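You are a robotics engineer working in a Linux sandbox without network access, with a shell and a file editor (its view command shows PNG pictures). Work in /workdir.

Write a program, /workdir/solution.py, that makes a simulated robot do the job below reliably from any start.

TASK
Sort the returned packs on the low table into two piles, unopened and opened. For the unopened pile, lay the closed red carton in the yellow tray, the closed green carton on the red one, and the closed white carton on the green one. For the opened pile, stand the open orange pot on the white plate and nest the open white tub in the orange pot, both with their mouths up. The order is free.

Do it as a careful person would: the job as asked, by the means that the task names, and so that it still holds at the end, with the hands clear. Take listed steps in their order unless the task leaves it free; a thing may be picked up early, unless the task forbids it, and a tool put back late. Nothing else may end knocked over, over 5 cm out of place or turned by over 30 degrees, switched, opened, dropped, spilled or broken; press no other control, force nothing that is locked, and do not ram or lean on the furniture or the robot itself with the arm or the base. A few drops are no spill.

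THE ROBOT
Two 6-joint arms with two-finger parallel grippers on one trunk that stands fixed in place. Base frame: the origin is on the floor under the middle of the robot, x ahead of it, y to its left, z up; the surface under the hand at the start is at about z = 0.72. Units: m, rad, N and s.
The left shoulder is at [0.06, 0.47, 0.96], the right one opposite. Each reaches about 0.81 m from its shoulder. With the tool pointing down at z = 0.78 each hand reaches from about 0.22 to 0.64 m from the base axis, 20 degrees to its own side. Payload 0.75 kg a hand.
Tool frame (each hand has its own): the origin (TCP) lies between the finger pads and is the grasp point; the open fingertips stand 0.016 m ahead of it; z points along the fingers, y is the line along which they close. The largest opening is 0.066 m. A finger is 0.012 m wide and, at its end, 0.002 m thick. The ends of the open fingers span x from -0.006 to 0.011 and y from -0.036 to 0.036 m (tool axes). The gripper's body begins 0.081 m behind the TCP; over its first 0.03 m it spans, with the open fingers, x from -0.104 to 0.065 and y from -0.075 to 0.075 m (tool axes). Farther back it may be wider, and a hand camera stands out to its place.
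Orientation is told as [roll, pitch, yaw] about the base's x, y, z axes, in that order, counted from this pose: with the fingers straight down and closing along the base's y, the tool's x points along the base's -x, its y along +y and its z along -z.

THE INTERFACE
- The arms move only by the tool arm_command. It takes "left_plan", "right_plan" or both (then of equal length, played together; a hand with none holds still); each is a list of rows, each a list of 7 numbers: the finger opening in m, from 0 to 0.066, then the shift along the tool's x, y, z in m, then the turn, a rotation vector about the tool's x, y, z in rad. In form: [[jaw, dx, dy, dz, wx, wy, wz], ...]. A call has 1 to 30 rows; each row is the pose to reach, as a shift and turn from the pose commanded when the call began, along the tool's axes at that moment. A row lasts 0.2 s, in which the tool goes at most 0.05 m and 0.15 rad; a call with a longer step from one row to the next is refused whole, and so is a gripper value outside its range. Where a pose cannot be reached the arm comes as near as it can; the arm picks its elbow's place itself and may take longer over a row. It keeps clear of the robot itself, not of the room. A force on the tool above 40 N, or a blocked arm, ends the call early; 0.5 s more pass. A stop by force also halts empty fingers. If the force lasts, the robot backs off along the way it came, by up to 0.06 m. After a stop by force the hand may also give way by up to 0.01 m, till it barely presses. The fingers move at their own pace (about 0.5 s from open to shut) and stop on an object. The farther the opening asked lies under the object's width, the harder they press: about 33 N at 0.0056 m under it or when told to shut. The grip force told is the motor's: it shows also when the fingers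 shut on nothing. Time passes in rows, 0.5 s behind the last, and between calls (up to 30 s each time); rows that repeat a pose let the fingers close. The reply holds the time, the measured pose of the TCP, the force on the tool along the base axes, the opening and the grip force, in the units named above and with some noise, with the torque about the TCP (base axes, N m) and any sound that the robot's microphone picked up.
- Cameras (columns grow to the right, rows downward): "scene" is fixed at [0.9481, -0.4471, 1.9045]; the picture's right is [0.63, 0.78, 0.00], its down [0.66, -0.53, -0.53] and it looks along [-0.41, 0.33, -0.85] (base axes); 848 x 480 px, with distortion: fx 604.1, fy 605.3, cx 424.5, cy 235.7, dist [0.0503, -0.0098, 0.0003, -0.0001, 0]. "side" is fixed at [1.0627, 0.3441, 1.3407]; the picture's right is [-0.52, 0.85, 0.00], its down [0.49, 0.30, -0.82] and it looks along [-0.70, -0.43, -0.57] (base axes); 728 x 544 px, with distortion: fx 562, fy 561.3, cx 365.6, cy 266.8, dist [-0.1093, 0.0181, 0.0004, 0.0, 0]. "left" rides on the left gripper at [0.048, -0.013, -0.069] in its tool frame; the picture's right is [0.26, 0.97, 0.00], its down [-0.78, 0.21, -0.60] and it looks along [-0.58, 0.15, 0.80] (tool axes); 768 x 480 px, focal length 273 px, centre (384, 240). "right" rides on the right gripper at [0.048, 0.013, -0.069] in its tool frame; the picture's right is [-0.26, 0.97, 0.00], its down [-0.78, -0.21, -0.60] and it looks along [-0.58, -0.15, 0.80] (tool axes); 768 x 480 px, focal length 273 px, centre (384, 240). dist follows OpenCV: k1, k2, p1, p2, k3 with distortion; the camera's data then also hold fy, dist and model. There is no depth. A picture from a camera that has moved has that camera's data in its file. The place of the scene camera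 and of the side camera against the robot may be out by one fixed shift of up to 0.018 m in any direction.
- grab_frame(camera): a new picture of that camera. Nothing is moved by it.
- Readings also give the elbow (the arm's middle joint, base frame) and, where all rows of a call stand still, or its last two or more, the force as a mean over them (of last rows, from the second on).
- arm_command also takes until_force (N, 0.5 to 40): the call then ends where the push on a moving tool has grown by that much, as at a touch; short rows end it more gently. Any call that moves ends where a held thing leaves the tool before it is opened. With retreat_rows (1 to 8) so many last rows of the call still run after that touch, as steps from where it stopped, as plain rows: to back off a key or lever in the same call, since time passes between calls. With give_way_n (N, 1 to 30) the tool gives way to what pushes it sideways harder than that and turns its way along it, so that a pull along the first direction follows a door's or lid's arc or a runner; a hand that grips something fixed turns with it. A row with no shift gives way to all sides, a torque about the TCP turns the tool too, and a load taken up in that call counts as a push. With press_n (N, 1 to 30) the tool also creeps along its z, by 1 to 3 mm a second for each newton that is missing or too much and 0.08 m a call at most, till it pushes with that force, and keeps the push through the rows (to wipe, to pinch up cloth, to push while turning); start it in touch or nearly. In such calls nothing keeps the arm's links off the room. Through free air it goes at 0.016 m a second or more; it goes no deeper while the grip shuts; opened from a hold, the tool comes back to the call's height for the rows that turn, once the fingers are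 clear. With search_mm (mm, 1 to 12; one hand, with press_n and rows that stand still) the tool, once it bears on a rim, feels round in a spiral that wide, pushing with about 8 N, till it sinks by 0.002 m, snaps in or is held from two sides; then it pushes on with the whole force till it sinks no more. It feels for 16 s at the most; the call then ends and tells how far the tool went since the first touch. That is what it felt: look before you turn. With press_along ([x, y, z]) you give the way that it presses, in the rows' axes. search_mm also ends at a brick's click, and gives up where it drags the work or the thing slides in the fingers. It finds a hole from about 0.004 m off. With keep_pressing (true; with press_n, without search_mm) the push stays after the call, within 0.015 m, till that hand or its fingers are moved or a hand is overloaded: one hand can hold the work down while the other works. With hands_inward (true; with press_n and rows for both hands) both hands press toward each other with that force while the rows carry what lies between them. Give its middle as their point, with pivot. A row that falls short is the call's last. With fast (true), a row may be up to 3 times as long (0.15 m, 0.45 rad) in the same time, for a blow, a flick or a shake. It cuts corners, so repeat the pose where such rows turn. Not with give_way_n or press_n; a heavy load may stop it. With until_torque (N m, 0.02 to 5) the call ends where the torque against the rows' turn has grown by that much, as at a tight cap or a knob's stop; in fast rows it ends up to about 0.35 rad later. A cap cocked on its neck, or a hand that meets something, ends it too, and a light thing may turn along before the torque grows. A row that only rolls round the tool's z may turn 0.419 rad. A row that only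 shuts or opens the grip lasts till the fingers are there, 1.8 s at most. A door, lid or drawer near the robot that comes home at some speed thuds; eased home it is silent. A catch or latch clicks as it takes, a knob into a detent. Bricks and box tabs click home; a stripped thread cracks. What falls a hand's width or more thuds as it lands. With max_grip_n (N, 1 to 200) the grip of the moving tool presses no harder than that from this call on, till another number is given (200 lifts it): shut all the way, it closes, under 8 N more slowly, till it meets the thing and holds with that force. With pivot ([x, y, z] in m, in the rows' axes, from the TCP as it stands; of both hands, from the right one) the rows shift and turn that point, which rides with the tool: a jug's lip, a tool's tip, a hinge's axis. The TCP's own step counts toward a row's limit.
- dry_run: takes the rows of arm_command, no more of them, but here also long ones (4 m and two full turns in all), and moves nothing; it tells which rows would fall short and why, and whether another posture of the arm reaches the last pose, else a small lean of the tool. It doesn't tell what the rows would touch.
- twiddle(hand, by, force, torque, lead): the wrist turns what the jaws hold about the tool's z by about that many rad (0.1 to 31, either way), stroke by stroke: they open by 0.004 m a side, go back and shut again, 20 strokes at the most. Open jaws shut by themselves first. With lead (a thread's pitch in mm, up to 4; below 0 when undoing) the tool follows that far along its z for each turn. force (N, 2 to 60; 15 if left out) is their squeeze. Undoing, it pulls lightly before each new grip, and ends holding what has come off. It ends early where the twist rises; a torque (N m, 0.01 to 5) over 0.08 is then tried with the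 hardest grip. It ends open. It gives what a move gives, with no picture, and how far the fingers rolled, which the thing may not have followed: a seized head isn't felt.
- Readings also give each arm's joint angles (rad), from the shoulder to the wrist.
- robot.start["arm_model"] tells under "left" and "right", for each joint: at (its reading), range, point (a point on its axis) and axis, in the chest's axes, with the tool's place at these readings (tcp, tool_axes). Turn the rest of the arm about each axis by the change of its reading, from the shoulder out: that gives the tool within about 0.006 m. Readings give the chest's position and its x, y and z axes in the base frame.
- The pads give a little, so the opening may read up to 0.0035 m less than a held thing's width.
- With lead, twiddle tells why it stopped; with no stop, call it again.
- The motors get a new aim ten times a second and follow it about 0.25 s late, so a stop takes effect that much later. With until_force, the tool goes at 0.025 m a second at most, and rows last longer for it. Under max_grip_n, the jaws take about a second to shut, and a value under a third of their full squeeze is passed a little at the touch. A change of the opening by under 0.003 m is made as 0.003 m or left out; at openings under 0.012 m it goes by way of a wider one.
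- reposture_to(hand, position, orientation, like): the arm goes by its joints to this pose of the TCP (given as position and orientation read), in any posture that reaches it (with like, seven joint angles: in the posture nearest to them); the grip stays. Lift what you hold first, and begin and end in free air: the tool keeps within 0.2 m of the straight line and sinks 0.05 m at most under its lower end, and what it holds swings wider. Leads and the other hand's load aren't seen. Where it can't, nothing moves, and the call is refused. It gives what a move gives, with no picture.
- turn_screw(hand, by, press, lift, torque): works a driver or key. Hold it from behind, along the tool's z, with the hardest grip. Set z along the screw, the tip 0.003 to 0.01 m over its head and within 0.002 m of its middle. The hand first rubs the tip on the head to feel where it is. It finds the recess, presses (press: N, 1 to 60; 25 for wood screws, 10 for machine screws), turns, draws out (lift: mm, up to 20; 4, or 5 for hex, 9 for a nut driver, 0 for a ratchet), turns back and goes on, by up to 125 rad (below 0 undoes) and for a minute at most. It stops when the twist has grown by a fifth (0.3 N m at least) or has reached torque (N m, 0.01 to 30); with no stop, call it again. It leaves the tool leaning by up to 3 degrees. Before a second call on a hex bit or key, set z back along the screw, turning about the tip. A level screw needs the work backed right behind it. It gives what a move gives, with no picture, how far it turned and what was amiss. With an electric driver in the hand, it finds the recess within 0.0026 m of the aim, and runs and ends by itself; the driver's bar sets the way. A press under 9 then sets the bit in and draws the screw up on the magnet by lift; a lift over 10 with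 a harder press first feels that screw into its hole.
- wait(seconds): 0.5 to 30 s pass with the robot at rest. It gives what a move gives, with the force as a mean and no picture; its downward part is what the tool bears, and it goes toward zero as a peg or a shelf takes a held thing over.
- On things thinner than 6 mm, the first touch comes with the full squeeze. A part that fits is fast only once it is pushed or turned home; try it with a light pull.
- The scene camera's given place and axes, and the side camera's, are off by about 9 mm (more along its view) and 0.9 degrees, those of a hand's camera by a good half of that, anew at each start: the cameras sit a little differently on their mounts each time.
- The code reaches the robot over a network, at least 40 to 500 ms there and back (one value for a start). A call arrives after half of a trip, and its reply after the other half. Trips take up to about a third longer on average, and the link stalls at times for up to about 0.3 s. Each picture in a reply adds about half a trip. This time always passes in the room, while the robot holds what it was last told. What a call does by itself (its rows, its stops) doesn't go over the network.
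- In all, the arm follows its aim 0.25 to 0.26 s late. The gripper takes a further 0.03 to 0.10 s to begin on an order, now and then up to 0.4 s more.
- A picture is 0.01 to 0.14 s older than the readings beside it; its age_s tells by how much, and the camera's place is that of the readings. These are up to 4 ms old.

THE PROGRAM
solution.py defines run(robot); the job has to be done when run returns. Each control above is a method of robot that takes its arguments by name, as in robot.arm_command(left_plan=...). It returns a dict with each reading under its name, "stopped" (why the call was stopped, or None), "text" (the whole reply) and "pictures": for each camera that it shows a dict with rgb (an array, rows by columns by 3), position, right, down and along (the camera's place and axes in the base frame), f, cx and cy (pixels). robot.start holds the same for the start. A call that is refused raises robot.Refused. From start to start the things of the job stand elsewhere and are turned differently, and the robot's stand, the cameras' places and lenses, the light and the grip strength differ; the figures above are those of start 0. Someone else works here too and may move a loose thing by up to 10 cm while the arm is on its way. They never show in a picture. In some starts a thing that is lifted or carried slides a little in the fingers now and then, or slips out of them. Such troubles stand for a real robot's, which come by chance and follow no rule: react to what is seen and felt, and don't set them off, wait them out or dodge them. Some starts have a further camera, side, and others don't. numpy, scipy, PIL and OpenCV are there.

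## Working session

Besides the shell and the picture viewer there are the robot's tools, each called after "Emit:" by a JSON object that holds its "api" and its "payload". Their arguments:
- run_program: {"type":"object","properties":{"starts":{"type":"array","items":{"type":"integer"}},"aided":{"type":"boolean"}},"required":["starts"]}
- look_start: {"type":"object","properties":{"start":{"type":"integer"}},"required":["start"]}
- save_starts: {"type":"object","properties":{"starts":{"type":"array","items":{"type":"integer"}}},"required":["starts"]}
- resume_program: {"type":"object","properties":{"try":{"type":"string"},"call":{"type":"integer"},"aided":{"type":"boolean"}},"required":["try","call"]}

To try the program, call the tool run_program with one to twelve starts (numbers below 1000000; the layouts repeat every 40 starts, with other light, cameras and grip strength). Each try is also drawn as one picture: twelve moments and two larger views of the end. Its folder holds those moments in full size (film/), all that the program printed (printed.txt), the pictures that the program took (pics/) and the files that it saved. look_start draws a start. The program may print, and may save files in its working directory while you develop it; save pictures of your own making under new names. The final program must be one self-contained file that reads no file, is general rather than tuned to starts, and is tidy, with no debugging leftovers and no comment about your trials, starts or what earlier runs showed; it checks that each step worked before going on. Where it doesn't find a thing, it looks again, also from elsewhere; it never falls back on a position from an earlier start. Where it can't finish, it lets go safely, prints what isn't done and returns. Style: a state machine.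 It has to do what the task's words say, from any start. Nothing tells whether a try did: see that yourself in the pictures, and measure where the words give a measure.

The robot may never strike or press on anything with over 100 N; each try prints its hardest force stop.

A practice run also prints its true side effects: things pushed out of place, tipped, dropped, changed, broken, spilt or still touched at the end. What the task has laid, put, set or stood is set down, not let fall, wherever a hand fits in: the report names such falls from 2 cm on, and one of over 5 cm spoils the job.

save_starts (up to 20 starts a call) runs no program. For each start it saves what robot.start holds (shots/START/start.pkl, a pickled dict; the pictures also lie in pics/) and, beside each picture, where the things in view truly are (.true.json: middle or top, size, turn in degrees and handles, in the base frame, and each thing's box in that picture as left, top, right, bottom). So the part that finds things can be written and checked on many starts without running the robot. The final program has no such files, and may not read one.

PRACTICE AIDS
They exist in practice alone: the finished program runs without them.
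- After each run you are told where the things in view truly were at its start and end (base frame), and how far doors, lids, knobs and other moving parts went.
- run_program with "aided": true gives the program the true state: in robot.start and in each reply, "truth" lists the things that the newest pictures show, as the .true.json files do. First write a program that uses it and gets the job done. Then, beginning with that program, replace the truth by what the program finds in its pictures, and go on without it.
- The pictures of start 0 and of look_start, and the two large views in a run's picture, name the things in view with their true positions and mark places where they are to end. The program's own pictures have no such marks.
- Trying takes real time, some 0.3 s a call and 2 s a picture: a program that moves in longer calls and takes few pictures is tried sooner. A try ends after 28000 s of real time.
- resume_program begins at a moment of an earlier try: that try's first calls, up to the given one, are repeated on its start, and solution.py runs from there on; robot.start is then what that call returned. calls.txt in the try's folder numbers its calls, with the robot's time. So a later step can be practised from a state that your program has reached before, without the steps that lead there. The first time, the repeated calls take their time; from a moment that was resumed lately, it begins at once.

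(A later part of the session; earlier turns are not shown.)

```bash
cd /workdir/dev; cat parts/0_head.py parts/1_shapes.py parts/2_view.py
```

```text
"""Sort the returned packs into an unopened pile and an opened pile.

The program is a state machine (class Job).  It finds the things by fitting their outlines to
the pictures, plans a grasp that suits both the pick and the place, steers the last centimetres
with the hand's camera, and checks every step before it takes the next one.
"""
import copy
import itertools
from dataclasses import dataclass
from enum import Enum, auto

import cv2
import numpy as np
from scipy.linalg import block_diag
from scipy.optimize import minimize
from scipy.sparse.csgraph import dijkstra
from scipy.spatial.transform import Rotation
from scipy.stats import qmc

PILES = (("plate", "pot", "tub"), ("tray", "red", "green", "white"))
LABELS = {"plate": "white plate", "pot": "orange pot", "tub": "white tub", "tray": "yellow tray",
          "red": "red carton", "green": "green carton", "white": "white carton"}
TABLE_Z = 0.72
HANDS = ("left", "right")
SIDE = {"left": 1.0, "right": -1.0}
JAW_OPEN = 0.066
GRIP_POINT = np.array([0.004, 0.0, 0.008])


# ---------------------------------------------------------------------------------------------
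# Poses (4 x 4 matrices)
# ---------------------------------------------------------------------------------------------

def make_pose(position=(0.0, 0.0, 0.0), rotation=None):
    pose = np.eye(4)
    pose[:3, 3] = position
    if rotation is not None:
        pose[:3, :3] = rotation
    return pose


def turn(vector):
    return Rotation.from_rotvec(vector).as_matrix()


def turn_vector(rotation):
    return Rotation.from_matrix(rotation).as_rotvec()


def upright(x, y, z, yaw=0.0):
    c, s = np.cos(yaw), np.sin(yaw)
    return np.array([[c, -s, 0, x], [s, c, 0, y], [0, 0, 1, z], [0, 0, 0, 1.0]])


def inverse(pose):
    return make_pose(-pose[:3, :3].T @ pose[:3, 3], pose[:3, :3].T)


def apply(pose, points):
    """The points as one pose carries them, or as each of an array of poses does."""
    if pose.ndim == 3:
        return points @ pose[:, :3, :3].transpose(0, 2, 1) + pose[:, None, :3, 3]
    return np.asarray(points) @ pose[:3, :3].T + pose[:3, 3]


def nudged(pose, twist):
    """The pose shifted by twist[:3] and turned about its own origin by twist[3:]."""
    return make_pose(pose[:3, 3] + twist[:3], turn(twist[3:]) @ pose[:3, :3])


def difference(pose, other):
    """The twist that nudges other onto pose."""
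    return np.r_[pose[:3, 3] - other[:3, 3], turn_vector(pose[:3, :3] @ other[:3, :3].T)]


def shifted(pose, shift):
    return make_pose(pose[:3, 3] + shift, pose[:3, :3])


def raised(pose, height):
    return shifted(pose, (0.0, 0.0, height))


def yaw_of(pose):
    return np.arctan2(pose[1, 0] - pose[0, 1], pose[0, 0] + pose[1, 1])


def tilt_of(pose):
    return np.arccos(np.clip(pose[2, 2], -1.0, 1.0))


def apart(pose, other):
    """The level distance between two poses."""
    return np.linalg.norm(pose[:2, 3] - other[:2, 3])


def unit(vectors):
    return vectors / np.maximum(np.linalg.norm(vectors, axis=-1, keepdims=True), 1e-12)


def ramp(value, zero, one):
    return np.clip((value - zero) / (one - zero), 0.0, 1.0)


# ---------------------------------------------------------------------------------------------
# The things.  Each has its origin in the middle of its foot, x along its length and z up.
# edges(eye) gives the points of the edges that face a camera, their directions, and their kinds.
# ---------------------------------------------------------------------------------------------

OUTLINE, FOOT, CREASE = range(3)


def segment(start, end, kind, count):
    start, end = np.asarray(start, float), np.asarray(end, float)
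    steps = (np.arange(count) + 0.75) / (count + 0.5)
    return (start + steps[:, None] * (end - start), np.tile(unit(end - start), (count, 1)),
            np.full(count, kind))


def joined(parts):
    return tuple(np.concatenate(column) for column in zip(*parts))


def circle(count):
    angles = np.arange(count) * 2 * np.pi / count
    return np.c_[np.cos(angles), np.sin(angles), np.zeros(count)]


class Box:
    """A carton or, with a floor, an open tray."""
    is_round = False

    def __init__(self, length, width, height, floor=None, taper=0.0):
        self.length, self.width, self.height = length, width, height
        self.is_open = floor is not None
        self.seat = floor if self.is_open else height
        self.half = np.array([length, width]) / 2
        self.radius = np.linalg.norm(self.half)
        signs = np.array([[1, -1], [1, 1], [-1, 1], [-1, -1]])
        self.top = np.c_[signs * self.half, np.full(4, height)]
        self.foot = np.c_[signs * (self.half - taper), np.zeros(4)]
        self.hull = np.r_[self.top, self.foot]
        self.normals = np.cross(np.roll(self.top, -1, 0) - self.top, self.top - self.foot)

    def edges(self, eye):
        facing = ((eye - self.top) * self.normals).sum(1) > 0
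        from_above = eye[2] > self.height
        parts = []
        for i in range(4):
            j = (i + 1) % 4
            if facing[i] or from_above:
                kind = CREASE if facing[i] and from_above else OUTLINE
                parts.append(segment(self.top[i], self.top[j], kind, 10 + 4 * (i % 2)))
            if facing[i]:
                parts.append(segment(self.foot[i], self.foot[j], FOOT, 10 + 4 * (i % 2)))
            if facing[i] or facing[i - 1]:
                kind = CREASE if facing[i] and facing[i - 1] else OUTLINE
                parts.append(segment(self.foot[i], self.top[i], kind, 7))
        return joined(parts)

    def crossing(self, origins, rays):
        """Where rays enter and leave the footprint, as fractions of their length."""
        safe = np.where(np.abs(rays[:, :2]) < 1e-9, 1e-9, rays[:, :2])
        first, second = (-self.half - origins[:, :2]) / safe, (self.half - origins[:, :2]) / safe
        return np.minimum(first, second).max(1), np.maximum(first, second).min(1)

    def outside(self, points):
        """The signed level distance of points from the footprint."""
        over = np.abs(points[..., :2]) - self.half
        return np.linalg.norm(np.maximum(over, 0), axis=-1) + np.minimum(over.max(-1), 0)


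class Cup:
    """A round, open thing: pot, tub or plate."""
    is_round = True
    is_open = True

    def __init__(self, radius, foot_radius, height, floor):
        self.radius, self.foot_radius, self.height, self.seat = radius, foot_radius, height, floor
        self.top = circle(16) * radius + [0, 0, height]
        self.foot = circle(16) * foot_radius
        self.hull = np.r_[self.top, self.foot]

    def edges(self, eye):
        ring = circle(64)
        along = np.cross([0, 0, 1], ring)
        flare = (self.radius - self.foot_radius) / self.height
        rim = ring * self.radius + [0, 0, self.height]
        if flare > 1:
            return rim, along, np.full(len(rim), OUTLINE)
        reach = self.foot_radius + flare * eye[2]
        facing = ring @ eye > reach
        parts = [(rim, along, np.where(facing, CREASE, OUTLINE)),
                 (ring[facing] * self.foot_radius, along[facing], np.full(facing.sum(), FOOT))]
        if 0 < facing.sum() < len(ring):
            bearing, spread = np.arctan2(eye[1], eye[0]), np.arccos(reach / np.hypot(*eye[:2]))
            for angle in (bearing - spread, bearing + spread):
                out = np.array([np.cos(angle), np.sin(angle), 0.0])
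                parts.append(segment(out * self.foot_radius,
                                     out * self.radius + [0, 0, self.height], OUTLINE, 12))
        return joined(parts)

    def crossing(self, origins, rays):
        a = np.maximum((rays[:, :2] ** 2).sum(1), 1e-12)
        b = (rays[:, :2] * origins[:, :2]).sum(1)
        square = b * b - a * ((origins[:, :2] ** 2).sum(1) - self.radius ** 2)
        root = np.sign(square) * np.sqrt(np.abs(square))
        return (-b - root) / a, (-b + root) / a

    def outside(self, points):
        return np.linalg.norm(points[..., :2], axis=-1) - self.radius


SHAPES = {
    "tray": Box(0.199, 0.139, 0.045, floor=0.003, taper=0.003),
    "pot": Cup(0.0495, 0.0450, 0.060, floor=0.004),
    "red": Box(0.090, 0.045, 0.030),
    "green": Box(0.070, 0.050, 0.040),
    "plate": Cup(0.0996, 0.060, 0.020, floor=0.006),
    "tub": Cup(0.0436, 0.0403, 0.070, floor=0.030),
    "white": Box(0.080, 0.040, 0.060),
}

# The cordless drill that stands on the table, as boxes (x from, x to, half width, z from, z to):
# its bulk, and its purple parts, and the dark ones that may hide them.
DRILL_BULK = [(-0.070, 0.050, 0.039, 0.0, 0.080), (-0.065, 0.012, 0.022, 0.080, 0.180),
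              (-0.126, -0.088, 0.027, 0.178, 0.238), (-0.088, 0.070, 0.033, 0.173, 0.245),
              (-0.075, 0.015, 0.025, 0.245, 0.258), (0.070, 0.155, 0.020, 0.190, 0.230)]
DRILL_PURPLE = [(-0.059, 0.040, 0.032, 0.060, 0.072), (-0.036, -0.014, 0.011, 0.080, 0.183),
                (-0.086, 0.028, 0.023, 0.197, 0.230), (-0.061, 0.008, 0.012, 0.238, 0.255)]
DRILL_BLACK = [(-0.123, -0.086, 0.022, 0.183, 0.233), (-0.055, -0.036, 0.013, 0.097, 0.161),
               (0.030, 0.085, 0.020, 0.190, 0.230)]


def spread(level, height, tilt, yaw):
    """A covariance of the six twist components."""
    return np.diag(np.array([level, level, height, tilt, tilt, yaw]) ** 2)


@dataclass
class Thing:
    name: str
    shape: object
    pose: np.ndarray

    def at(self, pose):
        return Thing(self.name, self.shape, pose)

    def distance(self, points):
        """How far points are from the thing; the tray counts by its walls alone."""
        local = apply(inverse(self.pose), points)
        level = self.shape.outside(local)
        above = np.maximum(local[..., 2] - self.shape.height, -local[..., 2])
        if self.name == "tray":
            level = np.maximum(level, -0.004 - level)
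        return np.hypot(np.maximum(level, 0), np.maximum(above, 0)) + np.minimum(np.maximum(level, above), 0)

    @property
    def seat(self):
        """The height at which another thing rests in or on this one."""
        return self.pose[2, 3] + self.shape.seat

    def hides(self, points, eye):
        """Which of the points the thing hides from the eye."""
        shape, local = self.shape, inverse(self.pose)
        origins = apply(local, points)
        rays = apply(local, eye) - origins
        enter, leave = shape.crossing(origins, rays)
        z_enter = origins[:, 2] + np.maximum(enter, 0) * rays[:, 2]
        z_leave = origins[:, 2] + np.minimum(leave, 1) * rays[:, 2]
        hidden = ((leave > np.maximum(enter, 0)) & (enter < 1) & (np.maximum(z_enter, z_leave) > 0)
                  & (np.minimum(z_enter, z_leave) < shape.height - 0.001))
        if shape.is_open:
            within = (enter < 0) & (origins[:, 2] > 0)
            hidden &= ~within | (z_leave < shape.height)
        return hidden


def drill_parts(pose):
    return [Thing("drill", Box(x_to - x_from, 2 * half, z_to - z_from),
                  pose @ upright((x_from + x_to) / 2, 0.0, z_from))
            for x_from, x_to, half, z_from, z_to in DRILL_BULK]


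# ---------------------------------------------------------------------------------------------
# Pictures
# ---------------------------------------------------------------------------------------------

# Hue in degrees (zero, one, one, zero) and saturation (zero, one) of the coloured things.
COLOURS = {
    "red": ((-22, -12, 7, 13), (0.42, 0.58)),
    "pot": ((4, 11, 27, 33), (0.55, 0.72)),
    "tray": ((27, 33, 56, 64), (0.52, 0.68)),
    "green": ((88, 106, 155, 170), (0.30, 0.46)),
    "drill": ((-95, -80, -35, -22), (0.18, 0.30)),
}

# Corners of a finger in tool axes, y counted outward from its gripping face.
FINGER_EDGES = np.array([[[8.9, 0.0, 14.6], [-1.3, -0.1, 14.2]],
                         [[8.2, 2.1, 14.6], [15.7, 17.9, -22.0]],
                         [[-1.3, -0.1, 14.2], [-24.8, 6.4, -50.0]]]) / 1000
FINGER_PARTS = [np.r_[FINGER_EDGES.reshape(-1, 3), np.array(
                    [[23, 28, -41], [25, 28, -52], [22, 28, -62], [22, 0, -62], [24, 0, -45], [-25, 0, -62]]) / 1000],
                np.array(list(itertools.product((-25, 21), (-4, 42), (-62, -78)))) / 1000]


def finger_points(points, side, gap):
    return (points + [0, gap / 2, 0]) * [1, side, 1]


def camera_pose(picture):
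    axes = np.array([picture["right"], picture["down"], picture["along"]], float).T
    return make_pose(picture["position"], Rotation.from_matrix(axes).as_matrix())


def sample(image, pixels):
    """The image's values at a 2-D array of pixel places."""
    grid = np.ascontiguousarray(pixels, np.float32)
    return cv2.remap(image, grid, None, cv2.INTER_LINEAR, borderMode=cv2.BORDER_REPLICATE)


def behind(balls, points, eye):
    """Which of the points the balls hide from the eye."""
    rays, centres = points - eye, balls[:, :3] - eye
    along = np.clip(unit(rays) @ centres.T, 0, np.linalg.norm(rays, axis=1, keepdims=True))
    misses = np.linalg.norm(unit(rays)[:, None] * along[..., None] - centres, axis=-1)
    return (misses < balls[:, 3]).any(1)


class View:
    """A picture.  Its camera sits at mount on a carrier: the tool, or a point of the room."""

    def __init__(self, picture, carrier, mount, gap=None):
        self.rgb = np.asarray(picture["rgb"], np.float32)[..., :3]
        self.carrier, self.mount, self.gap = carrier, mount, gap
        self.focal = np.array([picture["f"], picture.get("fy", picture["f"])])
        self.centre = np.array([picture["cx"], picture["cy"]]) - 0.5
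        self.radial = np.asarray(picture.get("dist", (0.0, 0.0)))[:2]
        self.size = np.array(self.rgb.shape[1::-1])
        self.layers, self.balls = {}, np.zeros((0, 4))

    @property
    def pose(self):
        return self.carrier @ self.mount

    def pixels(self, local):
        """Where points given in the camera's axes show; those behind it land far outside."""
        flat = local[..., :2] / np.maximum(local[..., 2:], 1e-3)
        square = np.minimum((flat ** 2).sum(-1, keepdims=True), 1.5)
        flat = flat * (1 + self.radial[0] * square + self.radial[1] * square ** 2)
        return np.clip(flat * self.focal + self.centre, -2e4, 2e4)

    def project(self, points):
        return self.pixels(apply(inverse(self.pose), points))

    def on_level(self, pixels, z):
        """Where the rays of pixels meet the level z."""
        flat = (pixels - self.centre) / self.focal
        square = (flat ** 2).sum(-1, keepdims=True)
        flat = flat / (1 + self.radial[0] * square + self.radial[1] * square ** 2)
        pose = self.pose
        rays = np.c_[flat, np.ones(len(flat))] @ pose[:3, :3].T
        return pose[:3, 3] + rays * (z - pose[2, 3]) / np.minimum(rays[:, 2:], -1e-3)

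    def layer(self, key, make):
        if key not in self.layers:
            self.layers[key] = np.asarray(make(), np.float32)
        return self.layers[key]

    def tones(self, blur):
        """Brightness and two colour contrasts, on a scale where shade counts little."""
        def make():
            logs = np.log(cv2.GaussianBlur(self.rgb, (0, 0), blur) + 12)
            return cv2.transform(logs, np.array([[0.3, 0.5, 0.2], [1.5, -1.5, 0], [0.5, 0.5, -1]]))
        return self.layer(("tones", blur), make)

    def grain(self, blur):
        """The edges' directions (as doubled angles) and strength, smeared over blur pixels."""
        def sharp():
            dx, dy = (cv2.Sobel(self.tones(0.8), cv2.CV_32F, *order) / 8 for order in ((1, 0), (0, 1)))
            xx, yy, xy = (dx * dx).sum(2), (dy * dy).sum(2), (dx * dy).sum(2)
            return np.dstack([xx - yy, 2 * xy]) / (xx + yy + 0.06 ** 2)[..., None]
        return self.layer(("grain", blur), lambda: cv2.GaussianBlur(
            self.layer("grain", sharp), (0, 0), blur) * np.hypot(1, blur / 1.5))

    def likeness(self, name):
        """For each pixel, from 0 to 1, how well it has the thing's colour."""
        hue, saturation, value = cv2.split(self.layer("hsv", lambda: cv2.cvtColor(
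            cv2.GaussianBlur(self.rgb, (0, 0), 0.8) / 255, cv2.COLOR_RGB2HSV)))

        def coloured():
            (a, b, c, d), vivid = COLOURS[name]
            signed = np.where(hue > 220, hue - 360, hue)
            return (ramp(signed, a, b) * ramp(signed, d, c) * ramp(saturation, *vivid)
                    * ramp(value, 0.05, 0.12))

        def white():
            usual = np.median(value[::4, ::4][value[::4, ::4] > 0.15])
            return ramp(saturation, 0.40, 0.26) * ramp(value, 0.7 * usual, min(1.6 * usual, 0.95))

        if name == "finger":
            return self.layer(name, lambda: ramp(value, 0.36, 0.16) * ramp(saturation, 0.7, 0.4))
        return self.layer(name, coloured) if name in COLOURS else self.layer("white", white)

    def clear(self):
        """1 where the picture shows the room, 0 on the hand's own fingers and at the border."""
        def make():
            mask = np.zeros(self.rgb.shape[:2], np.uint8)
            mask[1:-1, 1:-1] = 1
            for side, part in itertools.product((-1, 1), FINGER_PARTS if self.gap is not None else ()):
                local = apply(inverse(self.mount), finger_points(part, side, self.gap))
                cv2.fillConvexPoly(mask, cv2.convexHull(self.pixels(local).astype(np.int32)), 0)
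            return cv2.erode(mask, np.ones((7, 7), np.uint8))
        return self.layer("clear", make)

    def shows(self, pixels):
        return sample(self.clear(), pixels) > 0.5


@dataclass
class Outline:
    """The edges of a thing as a view should show them."""
    points: np.ndarray
    pixels: np.ndarray
    normals: np.ndarray
    kinds: np.ndarray
    share: float


def projected_edges(view, points, directions, middle):
    """The pixels of edge points, and the edges' normals in the picture, pointing outward."""
    pixels = view.project(points)
    normals = unit(view.project(points + 1e-4 * directions) - pixels) @ [[0, 1], [-1, 0]]
    outward = view.project(points + 1e-3 * (points - middle)) - pixels
    return pixels, normals * np.where((normals * outward).sum(1, keepdims=True) < 0, -1, 1)


def outline_of(view, thing, others):
    shape, pose, eye = thing.shape, thing.pose, view.pose[:3, 3]
    points, directions, kinds = shape.edges(apply(inverse(pose), eye))
    points = apply(pose, points)
    pixels, normals = projected_edges(view, points, directions @ pose[:3, :3].T,
                                      apply(pose, [0, 0, 0.8 * shape.height]))
    seen = view.shows(pixels[None])[0] & ~behind(view.balls, points, eye)
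    for other in others:
        if other.name != thing.name:
            seen &= ~other.hides(points, eye)
    return Outline(points[seen], pixels[seen], normals[seen], kinds[seen], seen.mean())


def edge_evidence(view, name, outline, reach):
    """Offsets up to reach pixels along each normal, and how much each looks like the edge."""
    step = max(0.5, reach / 10)
    count = int(np.ceil(reach / step))
    offsets = np.arange(-count - 6, count + 7) * step
    places = outline.pixels[:, None] + offsets[:, None] * outline.normals[:, None]
    tones = sample(view.tones(0.8 if step < 1.2 else 1.6), places)
    likeness = sample(view.likeness(name), places)

    def at(values, shift):
        return values[:, 6 + shift:len(offsets) - 6 + shift]

    change = at(tones, -2) - at(tones, 2)
    contrast = np.linalg.norm(change, axis=-1)
    inner = np.maximum(at(likeness, -3), at(likeness, -6))
    outer = np.minimum(at(likeness, 3), at(likeness, 6))
    if name in COLOURS or name == "finger":
        border = 0.25 * (1 - outer) + 0.75 * np.clip(inner - outer, 0, 1)
        crease = 0.15 + 0.6 * np.maximum(inner, outer)
    else:
        border = crease = np.where(change[..., 0] > 0, 0.55 + 0.45 * inner, 0.3)
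    evidence = np.where(outline.kinds[:, None] == CREASE, crease, border)
    evidence = evidence * contrast ** 2 / (contrast ** 2 + 0.12 ** 2)
    visible = view.shows(places)
    return offsets[6:-6], evidence * at(visible, 0), contrast


def find_edges(view, name, outline, reach):
    """For each point, the offset in pixels to the likeliest edge nearby, and its weight."""
    offsets, evidence, contrast = edge_evidence(view, name, outline, reach)
    before, here, after = contrast[:, :-2], contrast[:, 1:-1], contrast[:, 2:]
    peaks = evidence[:, 1:-1] * ((here >= before) & (here > after))
    choice = peaks * np.sqrt(here) * np.exp(-0.5 * (offsets[1:-1] / (0.7 * reach)) ** 2)
    best = np.arange(len(choice)), choice.argmax(1)
    bend = np.minimum(before[best] - 2 * here[best] + after[best], -1e-6)
    fraction = np.clip(0.5 * (before[best] - after[best]) / bend, -0.5, 0.5)
    return offsets[1:-1][best[1]] + fraction * (offsets[1] - offsets[0]), peaks[best]


def pixel_gradients(view, outline):
    """By how many pixels each edge moves along its normal for each metre that its point moves."""
    pose = view.pose
    local = apply(inverse(pose), outline.points)
    scaled = outline.normals * view.focal / local[:, 2:]
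    return np.c_[scaled, -(scaled * local[:, :2]).sum(1) / local[:, 2]] @ pose[:3, :3].T


def twist_rows(gradients, points, origin):
    return np.c_[gradients, np.cross(points - origin, gradients)]


def fit(view, things, priors, doubt, others, reaches):
    """Fit the view's carrier and the things together to the picture's edges.

    priors are the poses known beforehand (the carrier's, then the things'), doubt is their joint
    covariance.  The others only hide things.  Leaves the view at the fitted pose; returns the
    fitted things and the new doubt.
    """
    states = [view.carrier] + [thing.pose for thing in things]
    normal = stiffness = np.linalg.inv(doubt)
    for reach in reaches:
        placed = [thing.at(state) for thing, state in zip(things, states[1:])]
        blocks = []
        for index, thing in enumerate(placed, 1):
            outline = outline_of(view, thing, placed + list(others))
            if len(outline.points) < 6:
                continue
            offsets, weights = find_edges(view, thing.name, outline, reach)
            gradients = pixel_gradients(view, outline)
            rows = np.zeros((len(offsets), len(stiffness)))
            rows[:, :6] = -twist_rows(gradients, outline.points, view.carrier[:3, 3])
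            rows[:, 6 * index:6 * index + 6] = twist_rows(gradients, outline.points, thing.pose[:3, 3])
            noise = np.hypot(reach / 4, 0.0005 * np.linalg.norm(gradients, axis=1))
            blocks.append((rows / noise[:, None], offsets / noise,
                           weights * np.where(outline.kinds == OUTLINE, 0.25, 0.12)))
        if not blocks:
            break
        drift = np.concatenate([difference(*pair) for pair in zip(states, priors)])
        change, normal = robust_step(*joined(blocks), stiffness, drift)
        states = [nudged(state, twist) for state, twist in zip(states, change.reshape(-1, 6))]
        view.carrier = states[0]
    return [thing.at(state) for thing, state in zip(things, states[1:])], np.linalg.inv(normal)


def robust_step(rows, offsets, weights, stiffness, drift):
    """A least-squares step with a prior, in which stray edges lose their say."""
    change = np.zeros(len(stiffness))
    for scale in (4.0, 2.5, 1.5, 1.2):
        trust = weights / (1 + ((offsets - rows @ change) / scale) ** 2) ** 1.5
        normal = rows.T @ (rows * trust[:, None]) + stiffness
        change = np.linalg.solve(normal, rows.T @ (trust * offsets) - stiffness @ drift)
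    return change, normal


def support(view, thing, others):
    """How well the picture bears out a thing's edges (0 to 1), and the share of them in view."""
    outline = outline_of(view, thing, others)
    if len(outline.points) < 6:
        return 0.0, 0.0
    offsets, weights = find_edges(view, thing.name, outline, 3)
    slack = np.hypot(1.2, 0.0007 * np.linalg.norm(pixel_gradients(view, outline), axis=1))
    agreement = ramp(weights, 0.03, 0.3) * np.exp(-0.5 * (offsets / slack) ** 2)
    return np.average(agreement, weights=np.where(outline.kinds == OUTLINE, 1.0, 0.4)), outline.share


def calibrate_mount(shots, mount):
    """Find where a hand's camera truly sits from pictures of its fingers at several openings."""
    views = [(View(picture, np.eye(4), mount), gap) for picture, gap in shots]
    stiffness = np.linalg.inv(spread(0.004, 0.004, 0.007, 0.007))

    def descend(found, reaches):
        for reach in reaches:
            blocks = []
            for (view, gap), side in itertools.product(views, (-1, 1)):
                view.mount = found
                points, directions, kinds = joined(
                    [segment(*finger_points(ends, side, gap), OUTLINE, count)
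                     for ends, count in zip(FINGER_EDGES, (8, 20, 20))])
                middle = finger_points(np.array([0.003, 0.004, -0.005]), side, gap)
                outline = Outline(points, *projected_edges(view, points, directions, middle), kinds, 1.0)
                rows = -twist_rows(pixel_gradients(view, outline), points, found[:3, 3])
                blocks.append((rows, *find_edges(view, "finger", outline, reach)))
            rows, offsets, weights = joined(blocks)
            change, _ = robust_step(rows * 4 / reach, offsets * 4 / reach, 0.5 * weights,
                                    stiffness, difference(found, mount))
            found = nudged(found, change)
        return np.mean(weights * (np.abs(offsets) < 1)), found

    shifts = np.r_[np.zeros((1, 3)), 0.006 * np.eye(3), -0.006 * np.eye(3)]
    tries = [descend(shifted(mount, shift), (30, 20, 12, 6, 3, 2)) for shift in shifts]
    return max(tries, key=lambda attempt: attempt[0])[1]
```

```bash
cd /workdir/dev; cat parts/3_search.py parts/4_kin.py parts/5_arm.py
```

```text
# ---------------------------------------------------------------------------------------------
# Finding things
# ---------------------------------------------------------------------------------------------

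WORKSPACE = np.array([[0.18, -0.62], [0.84, 0.62]])
SURE = 0.56


def grid(low, high, step):
    axes = [np.arange(a, b + 1e-9, step) for a, b in zip(low, high)]
    return np.stack(np.meshgrid(*axes, indexing="ij"), -1).reshape(-1, len(axes))


def core(shape):
    """Points well within a thing's outline, most of them on its top."""
    top = np.r_[shape.top, (shape.top + np.roll(shape.top, 1, 0)) / 2][::1 + shape.is_round]
    return np.r_[top * [0.85, 0.85, 1], top * [0.55, 0.55, 1], top * [0.8, 0.8, 0.5]]


def colour_share(view, thing, others):
    """How much of what shows of the thing has its colour."""
    points = apply(thing.pose, core(thing.shape))
    pixels = view.project(points)[None]
    seen = view.shows(pixels)[0]
    for other in others:
        if other.name != thing.name:
            seen &= ~other.hides(points, view.pose[:3, 3])
    return sample(view.likeness(thing.name), pixels)[0][seen].mean() if seen.any() else 0.0


def sweep(view, name, shape, others, places):
    """Rough scores of the thing's outline at each of some neighbouring places and at each yaw."""
    middle, eye = places.mean(0), view.pose[:3, 3]
    shifts = (places - middle)[:, None]
    scale = view.focal[0] / np.linalg.norm(middle + [0, 0, shape.height] - eye)
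    grain = view.grain(1.5 * 2 ** np.clip(np.round(np.log2(0.002 * scale)), 0, 2))
    turns = 1 if shape.is_round else int(np.pi * shape.radius / 0.009)
    found = []
    for yaw in np.arange(turns) * np.pi / turns:
        pose = upright(*middle, yaw)
        points, directions, kinds = shape.edges(apply(inverse(pose), eye))
        points, directions = apply(pose, points[::2]), directions[::2] @ pose[:3, :3].T
        _, normals = projected_edges(view, points, directions, middle + [0, 0, 0.8 * shape.height])
        pixels = view.project(points + shifts)
        seen = view.shows(pixels)
        for other in others:
            seen &= ~other.hides((points + shifts).reshape(-1, 3), eye).reshape(seen.shape)
        doubled = np.c_[normals[:, 0] ** 2 - normals[:, 1] ** 2, 2 * normals[:, 0] * normals[:, 1]]
        edges = np.minimum((sample(grain, pixels) * doubled).sum(-1), 0.7)
        border = kinds[::2] != CREASE
        step = max(3.0, 0.006 * scale) * normals[border]
        inner, outer = (sample(view.likeness(name), pixels[:, border] + way * step) for way in (-1, 1))
        scores = (np.where(seen, edges, 0.15).mean(1)
                  + np.where(seen[:, border], inner - outer, 0.1).mean(1) * (0.8 if name in COLOURS else 0.3))
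        found.append((scores.max(), upright(*places[scores.argmax()], yaw)))
    return found


def search(view, name, shape, others, z, area=WORKSPACE, lean=0.01):
    """Look for a thing whose foot is at height z.  Returns its support and the thing, or None."""
    places = grid(*area, 0.006)
    places = np.c_[places, np.full(len(places), z)]
    slim = -shape.outside(np.zeros(3))
    for other in others:
        if abs(other.pose[2, 3] - z) < 0.002:
            places = places[other.shape.outside(apply(inverse(other.pose), places)) > slim - 0.02]
    if len(places):
        pixels = view.project(places[:, None] + circle(10) * 0.8 * slim + [0, 0, shape.height])
        tint = (sample(view.likeness(name), pixels) * view.shows(pixels)).mean(1)
        places = places[tint > max(0.12, (0.25 if name == "tub" else 0.5) * tint.max())]
    tiles = np.floor((places[:, :2] - area[0]) / 0.09) @ [1, 100]
    eye, rough = view.pose[:3, 3], []
    for tile in np.unique(tiles):
        here = places[tiles == tile]
        probes = (here[::7, None] + circle(6) * shape.radius).reshape(-1, 3)
        rough += sweep(view, name, shape, [o for o in others if o.hides(probes, eye).any()], here)
    doubt = block_diag(spread(1e-5, 1e-5, 1e-5, 1e-5), spread(0.01, 0.004, lean, 0.1))
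    best = (0.0, 0.0, None)
    for score, pose in sorted(rough, key=lambda entry: -entry[0])[:5]:
        (thing,), _ = fit(view, [Thing(name, shape, pose)], [view.carrier, pose], doubt, others,
                          (10, 6, 4, 3, 2))
        borne, share = support(view, thing, others)
        borne *= ramp(share, 0.15, 0.4) * ramp(colour_share(view, thing, others), 0.02, 0.12)
        if borne + score > best[0]:
            best = (borne + score, borne, thing)
    if best[1] < SURE:
        return None
    pose = best[2].pose
    top = view.on_level(view.project(apply(pose, [[0, 0, shape.height]])), z + shape.height)[0]
    return best[1], Thing(name, shape, upright(*top[:2], z, yaw_of(pose)))


def box_corners(box):
    x_from, x_to, half, z_from, z_to = box
    return np.array(list(itertools.product((x_from, x_to), (-half, half), (z_from, z_to))))


def drill_match(view, pose, corners):
    """The purple that the drill would cover at a pose, and all purple shown or expected."""
    purple = view.layer("purple", lambda: (view.likeness("drill") * view.clear())[::2, ::2])
    clear = view.layer("half clear", lambda: view.clear()[::2, ::2])
    local = apply(inverse(view.pose) @ pose, corners)
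    if local[..., 2].min() < 0.03:
        return 0.0, cv2.sumElems(purple)[0]
    mask, pixels = np.zeros(purple.shape, np.uint8), (view.pixels(local) * 4).astype(np.int32)
    for index in np.argsort(-np.linalg.norm(local.mean(1), axis=1)):
        cv2.fillConvexPoly(mask, cv2.convexHull(pixels[index]), int(index < len(DRILL_PURPLE)), shift=3)
    both, shown = (cv2.mean(layer, mask)[0] * cv2.countNonZero(mask) for layer in (purple, clear))
    return both, cv2.sumElems(purple)[0] + 0.7 * (shown - both)


def find_drill(views, before=None):
    """The pose at which the drill best explains the purple in the views, or None."""
    corners = np.array([box_corners(box) for box in DRILL_PURPLE + DRILL_BLACK])
    middles = corners.mean(1, keepdims=True)
    probes = (middles + 0.6 * (corners - middles))[:len(DRILL_PURPLE)].reshape(-1, 3)
    places = grid(WORKSPACE[0] - 0.05, WORKSPACE[1] + 0.05, 0.015)
    shifts = np.c_[places, np.full(len(places), TABLE_Z)][:, None]

    def misfit(place):
        pose = upright(*place[:2], TABLE_Z, place[2])
        both, either = np.transpose([drill_match(view, pose, corners) for view in views])
        return 1 - (both / np.sqrt(either + 100)).sum() / (either / np.sqrt(either + 100) + 1).sum()

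    def refined(seed):
        simplex = seed + np.r_[np.zeros((1, 3)), np.diag([0.012, 0.012, 0.2])]
        return minimize(misfit, seed, method="Nelder-Mead", options={"initial_simplex": simplex, "maxfev": 70})

    seeds = []
    for yaw in np.arange(12) * np.pi / 6:
        scores = 0.0
        for view in views:
            pixels = view.project(apply(upright(0, 0, 0, yaw), probes) + shifts)
            scores = scores + (sample(view.likeness("drill"), pixels) * view.shows(pixels)).mean(1)
        seeds.append(np.r_[places[scores.argmax()], yaw])
    seeds = sorted(seeds, key=misfit)
    seeds = seeds[:5] if before is None else seeds[:2] + [np.r_[before[:2, 3], yaw_of(before)]]
    results = sorted(map(refined, seeds), key=lambda result: result.fun)
    place = results[0].x
    reversed_place = place + [-0.04 * np.cos(place[2]), -0.04 * np.sin(place[2]), np.pi]
    best = min(refined(place), refined(reversed_place), key=lambda result: result.fun)
    return upright(*best.x[:2], TABLE_Z, best.x[2]) if best.fun < 0.75 else None


# ---------------------------------------------------------------------------------------------
# The arms' geometry
# ---------------------------------------------------------------------------------------------

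TOOL_DOWN = np.diag([-1.0, 1.0, -1.0])


def about(axis, angles):
    """Rotation matrices about the x, y or z axis (0, 1, 2)."""
    i, j = (axis + 1) % 3, (axis + 2) % 3
    matrices = np.tile(np.eye(3), (len(angles), 1, 1))
    matrices[:, i, i] = matrices[:, j, j] = np.cos(angles)
    matrices[:, j, i], matrices[:, i, j] = np.sin(angles), -np.sin(angles)
    return matrices


class Kinematics:
    """One arm.  Its six joint angles are counted as the right arm's are, for either arm."""

    def __init__(self, hand, start):
        model = start["arm_model"][hand]
        points = np.array(model["point"]) + start["chest position"]
        self.shoulder = points[1]
        self.upper = np.linalg.norm(points[3] - points[1])
        self.fore = np.linalg.norm(points[5] - points[3])
        self.hand = np.linalg.norm(np.array(model["tcp"]) - model["point"][5])
        self.crank = np.arccos((points[3] - points[1])[2] / self.upper) - model["at"][1]
        self.limits = np.array(model["range"])[[0, 1, 3, 4, 5, 6]]

    def solve(self, poses):
        """The joint angles for some tool poses, and how far the wrist is from the shoulder."""
        wrist = poses[:, :3, 3] - self.hand * poses[:, :3, 2] - self.shoulder
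        stretch = np.linalg.norm(wrist, axis=1)
        bearing = np.arctan2(wrist[:, 1], wrist[:, 0])
        slope = np.arccos(wrist[:, 2] / stretch)

        def corner(near, far):
            return np.arccos(np.clip((stretch ** 2 + near ** 2 - far ** 2) / (2 * stretch * near), -1, 1))

        lift = slope - corner(self.upper, self.fore) - self.crank
        fore = slope + corner(self.fore, self.upper)
        rest = (about(2, bearing) @ about(1, fore)).transpose(0, 2, 1) @ poses[:, :3, :3]
        return np.c_[bearing, lift, fore - lift, np.arctan2(rest[:, 1, 2], rest[:, 0, 2]),
                     np.arccos(np.clip(rest[:, 2, 2], -1, 1)),
                     np.arctan2(rest[:, 2, 1], -rest[:, 2, 0])], stretch

    def chain(self, joints):
        """The elbows and the tool poses for some sets of joint angles."""
        base = about(2, joints[:, 0])
        fore = base @ about(1, joints[:, 1] + joints[:, 2])
        elbows = self.shoulder + self.upper * (base @ about(1, joints[:, 1] + self.crank))[:, :, 2]
        poses = np.tile(np.eye(4), (len(joints), 1, 1))
        poses[:, :3, :3] = fore @ about(2, joints[:, 3]) @ about(1, joints[:, 4]) @ about(2, joints[:, 5])
        poses[:, :3, 3] = elbows + self.fore * fore[:, :, 2] + self.hand * poses[:, :3, 2]
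        return elbows, poses

    def joints(self, pose):
        return self.solve(pose[None])[0][0]

    def pose(self, joints):
        return self.chain(joints[None])[1][0]

    def jacobian(self, joints):
        poses = self.chain(np.r_[joints[None], joints + 1e-4 * np.eye(6)])[1]
        return np.array([difference(pose, poses[0]) for pose in poses[1:]]).T / 1e-4

    def strain(self, joints, stretch):
        """0 for an easy posture, and over 1 for one that the arm can't be trusted to hold."""
        room = np.minimum(joints - self.limits[:, 0], self.limits[:, 1] - joints)
        cramp = (1.25 - room / [0.5, 0.16, 0.5, 0.5, 0.5, 0.5]).max(1)
        return np.max([(stretch - 0.50) / 0.092, (0.26 - stretch) / 0.08, cramp,
                       (0.65 - joints[:, 4]) / 0.42, (np.abs(joints[:, 3]) - 1.3) / 1.0,
                       np.zeros(len(joints))], axis=0)


# ---------------------------------------------------------------------------------------------
# Moving an arm
# ---------------------------------------------------------------------------------------------

# Half the angle by which each joint's command has to swing back before the joint follows.
PLAY = np.array([0.002, 0.016, 0.006, 0.002, 0.004, 0.002])


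# Balls (x, y, z, radius) that cover a finger, y counted outward from its face, and the hand's body.
FINGER_BALLS = np.array([
    [7, 0, 12, 3], [9, 3, 2, 4], [10, 7, -8, 5], [12, 12, -19, 5], [16, 17, -30, 6], [18, 22, -41, 6],
    [19, 23, -53, 7], [15, 30, -67, 9], [0, 0, 12, 3], [-3, 3, 2, 4], [-6, 7, -9, 5], [-11, 12, -22, 6],
    [-15, 18, -36, 8], [-18, 21, -51, 9], [-16, 30, -67, 9], [0, 12, -28, 9], [0, 19, -50, 12]]) / 1000
BODY_BALLS = np.array([[0, -48, -86, 27], [0, -18, -90, 29], [0, 18, -90, 29], [0, 48, -86, 27],
                       [54, -14, -77, 14], [54, 14, -77, 14], [-46, 0, -118, 24], [-86, -8, -116, 31],
                       [-86, 8, -116, 31], [0, 0, -122, 37], [0, 0, -162, 38]]) / 1000

# Balls along the links, from their outer ends: share of the length, and radius.
FOREARM_BALLS = np.c_[np.linspace(0, 1, 11), np.array([38, 36, 34, 33, 27, 25, 25, 25, 27, 30, 34]) / 1000]
UPPER_ARM_BALLS = np.c_[np.linspace(0.12, 1, 7), np.full(7, 0.038)]


class Trouble(Exception):
    """A step didn't go as it should."""


def line(start, end, count):
    """Poses along the straight way from start (left out) to end."""
    twist = difference(end, start)
    shares, poses = np.arange(1, count + 1)[:, None] / count, np.tile(start, (count, 1, 1))
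    poses[:, :3, 3] += shares * twist[:3]
    poses[:, :3, :3] = turn(shares * twist[3:]) @ start[:3, :3]
    return poses


def steps_between(start, end, shift, angle):
    twist = difference(end, start)
    return int(max(np.linalg.norm(twist[:3]) / shift, np.linalg.norm(twist[3:]) / angle)) + 1


class Arm:
    """An arm, steered in true poses: it allows for the error of its readings and for friction.

    The error is linear in a vector that the cameras keep up to date (see Map): offsets of the
    joints, turns about the wrist's axes, a twist of the tool, and a part that holds only nearby.
    """
    ERROR_SPREAD = np.r_[[0.004] * 5, [0.025] * 2, [0.003] * 3, 0.035, 0.035, 0.05,
                         [0.002] * 3, [0.008] * 3]

    def __init__(self, robot, hand):
        self.robot, self.hand = robot, hand
        self.kinematics = Kinematics(hand, robot.start)
        self.error = np.zeros(len(self.ERROR_SPREAD))
        self.way = np.zeros(6)
        self.note(robot.start)
        self.aim, self.jaw, self.squeeze = self.reading, JAW_OPEN, 200
        self.nominal_mount = inverse(self.reading) @ camera_pose(self.picture())
        self.mount = self.nominal_mount

    def note(self, reply):
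        angles = Rotation.from_euler("xyz", reply[f"{self.hand}_orientation"])
        self.reading = make_pose(reply[f"{self.hand}_position"], angles.as_matrix() @ TOOL_DOWN)
        self.gap = reply[f"{self.hand}_finger_gap"]

    def picture(self):
        return self.robot.grab_frame(camera=self.hand)["pictures"][self.hand]

    def error_rows(self, reading):
        """The twist from read to true pose for each unit of the error vector."""
        jacobian = self.kinematics.jacobian(self.kinematics.joints(reading))
        wrist = jacobian[:, 3:5] * np.repeat([0, 1], 3)[:, None]
        return np.c_[jacobian[:, :5], wrist, np.kron(np.eye(2), reading[:3, :3]), np.eye(6)]

    @property
    def pose(self):
        return nudged(self.reading, self.error_rows(self.reading) @ self.error)

    def as_read(self, poses):
        """What the arm will read at these true poses."""
        offset = inverse(self.pose) @ self.reading
        return poses @ offset

    def reading_at(self, pose):
        return nudged(pose, -self.error_rows(self.as_read(pose)) @ self.error)

    def balls(self, poses, gap, load=None):
        """For each pose, the balls that cover the load, the fingers, the hand and the arm."""
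        own = [np.c_[finger_points(FINGER_BALLS[:, :3], side, gap), FINGER_BALLS[:, 3]] for side in (-1, 1)]
        own = np.concatenate(([load] if load is not None else []) + own + [BODY_BALLS])
        centres = apply(poses, own[:, :3])
        kinematics, readings = self.kinematics, self.as_read(poses)
        wrists = readings[:, None, :3, 3] - kinematics.hand * readings[:, None, :3, 2]
        elbows = kinematics.chain(kinematics.solve(readings)[0])[0][:, None]
        centres = np.concatenate([centres, wrists + FOREARM_BALLS[:, :1] * (elbows - wrists),
                                  elbows + UPPER_ARM_BALLS[:, :1] * (kinematics.shoulder - elbows)], axis=1)
        return centres, np.r_[own[:, 3], FOREARM_BALLS[:, 1], UPPER_ARM_BALLS[:, 1]]

    def strain(self, poses):
        return self.kinematics.strain(*self.kinematics.solve(self.as_read(poses)))

    @property
    def bulk(self):
        """The balls that cover the arm as it stands."""
        centres, radii = self.balls(self.pose[None], self.gap)
        return np.c_[centres[0], radii]

    def send(self, aims, jaw):
        """Command a run of poses, in as many calls as it takes."""
        self.jaw = jaw
        for first in range(0, len(aims), 30):
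            chunk = aims[first:first + 30]
            rows = [[float(v) for v in (jaw, *step[:3, 3], *turn_vector(step[:3, :3]))]
                    for step in inverse(self.aim) @ chunk]
            reply = self.robot.arm_command(**{f"{self.hand}_plan": rows}, max_grip_n=self.squeeze)
            self.note(reply)
            self.aim = chunk[-1]
            if reply["stopped"] or "short" in reply["text"]:
                self.aim, self.way = self.reading, np.zeros(6)
                raise Trouble(f"the {self.hand} arm stopped: {reply['stopped'] or 'out of reach'}")

    def follow(self, poses, pace=0.03, jaw=None):
        """Go through true poses, at most pace metres a row."""
        kinematics, last, dense = self.kinematics, self.reading, []
        for pose in poses:
            target = self.reading_at(pose)
            dense += list(line(last, target, steps_between(last, target, pace, min(0.11, 6 * pace))))
            last = target
        begin = kinematics.joints(self.reading)
        lead = kinematics.joints(self.aim) - begin
        joints, way, turned, commands = kinematics.solve(np.array(dense))[0], self.way, begin, []
        for row in joints:
            moving = np.abs(row - turned) > 0.0015
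            way = np.where(moving, np.sign(row - turned), way)
            turned = np.where(moving, row, turned)
            commands.append(row + lead + PLAY * (way - self.way))
        aims, last = [], self.aim
        for aim in kinematics.chain(np.array(commands))[1]:
            aims += list(line(last, aim, steps_between(last, aim, 0.048, 0.14)))
            last = aim
        self.way = way
        self.send(np.array(aims + [last]), self.jaw if jaw is None else jaw)

    def settle(self, pose, within=0.001, pace=0.012):
        """Go to a pose and correct what is left over.  Returns how far off the tool stays."""
        for _ in range(6):
            self.follow([pose], pace)
            left = difference(pose, self.pose)
            off = max(np.linalg.norm(left[:3]), 0.08 * np.linalg.norm(left[3:]))
            if off < within:
                break
        return off

    def feel_to(self, pose, step=0.005):
        """Go straight to a pose in short steps.  Returns how far before it the tool was held up."""
        start, lag = self.pose, 0.0
        way = unit(pose[:3, 3] - start[:3, 3])
        for target in line(start, pose, steps_between(start, pose, step, 0.05)):
            self.follow([target], step)
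            lag = max(0.0, 0.6 * lag + (target[:3, 3] - self.pose[:3, 3]) @ way)
            if lag > 0.010:
                return (pose[:3, 3] - self.pose[:3, 3]) @ way
        return 0.0

    def set_jaw(self, jaw, squeeze=200):
        self.squeeze = squeeze
        self.send(np.array([self.aim] * 3), jaw)
```

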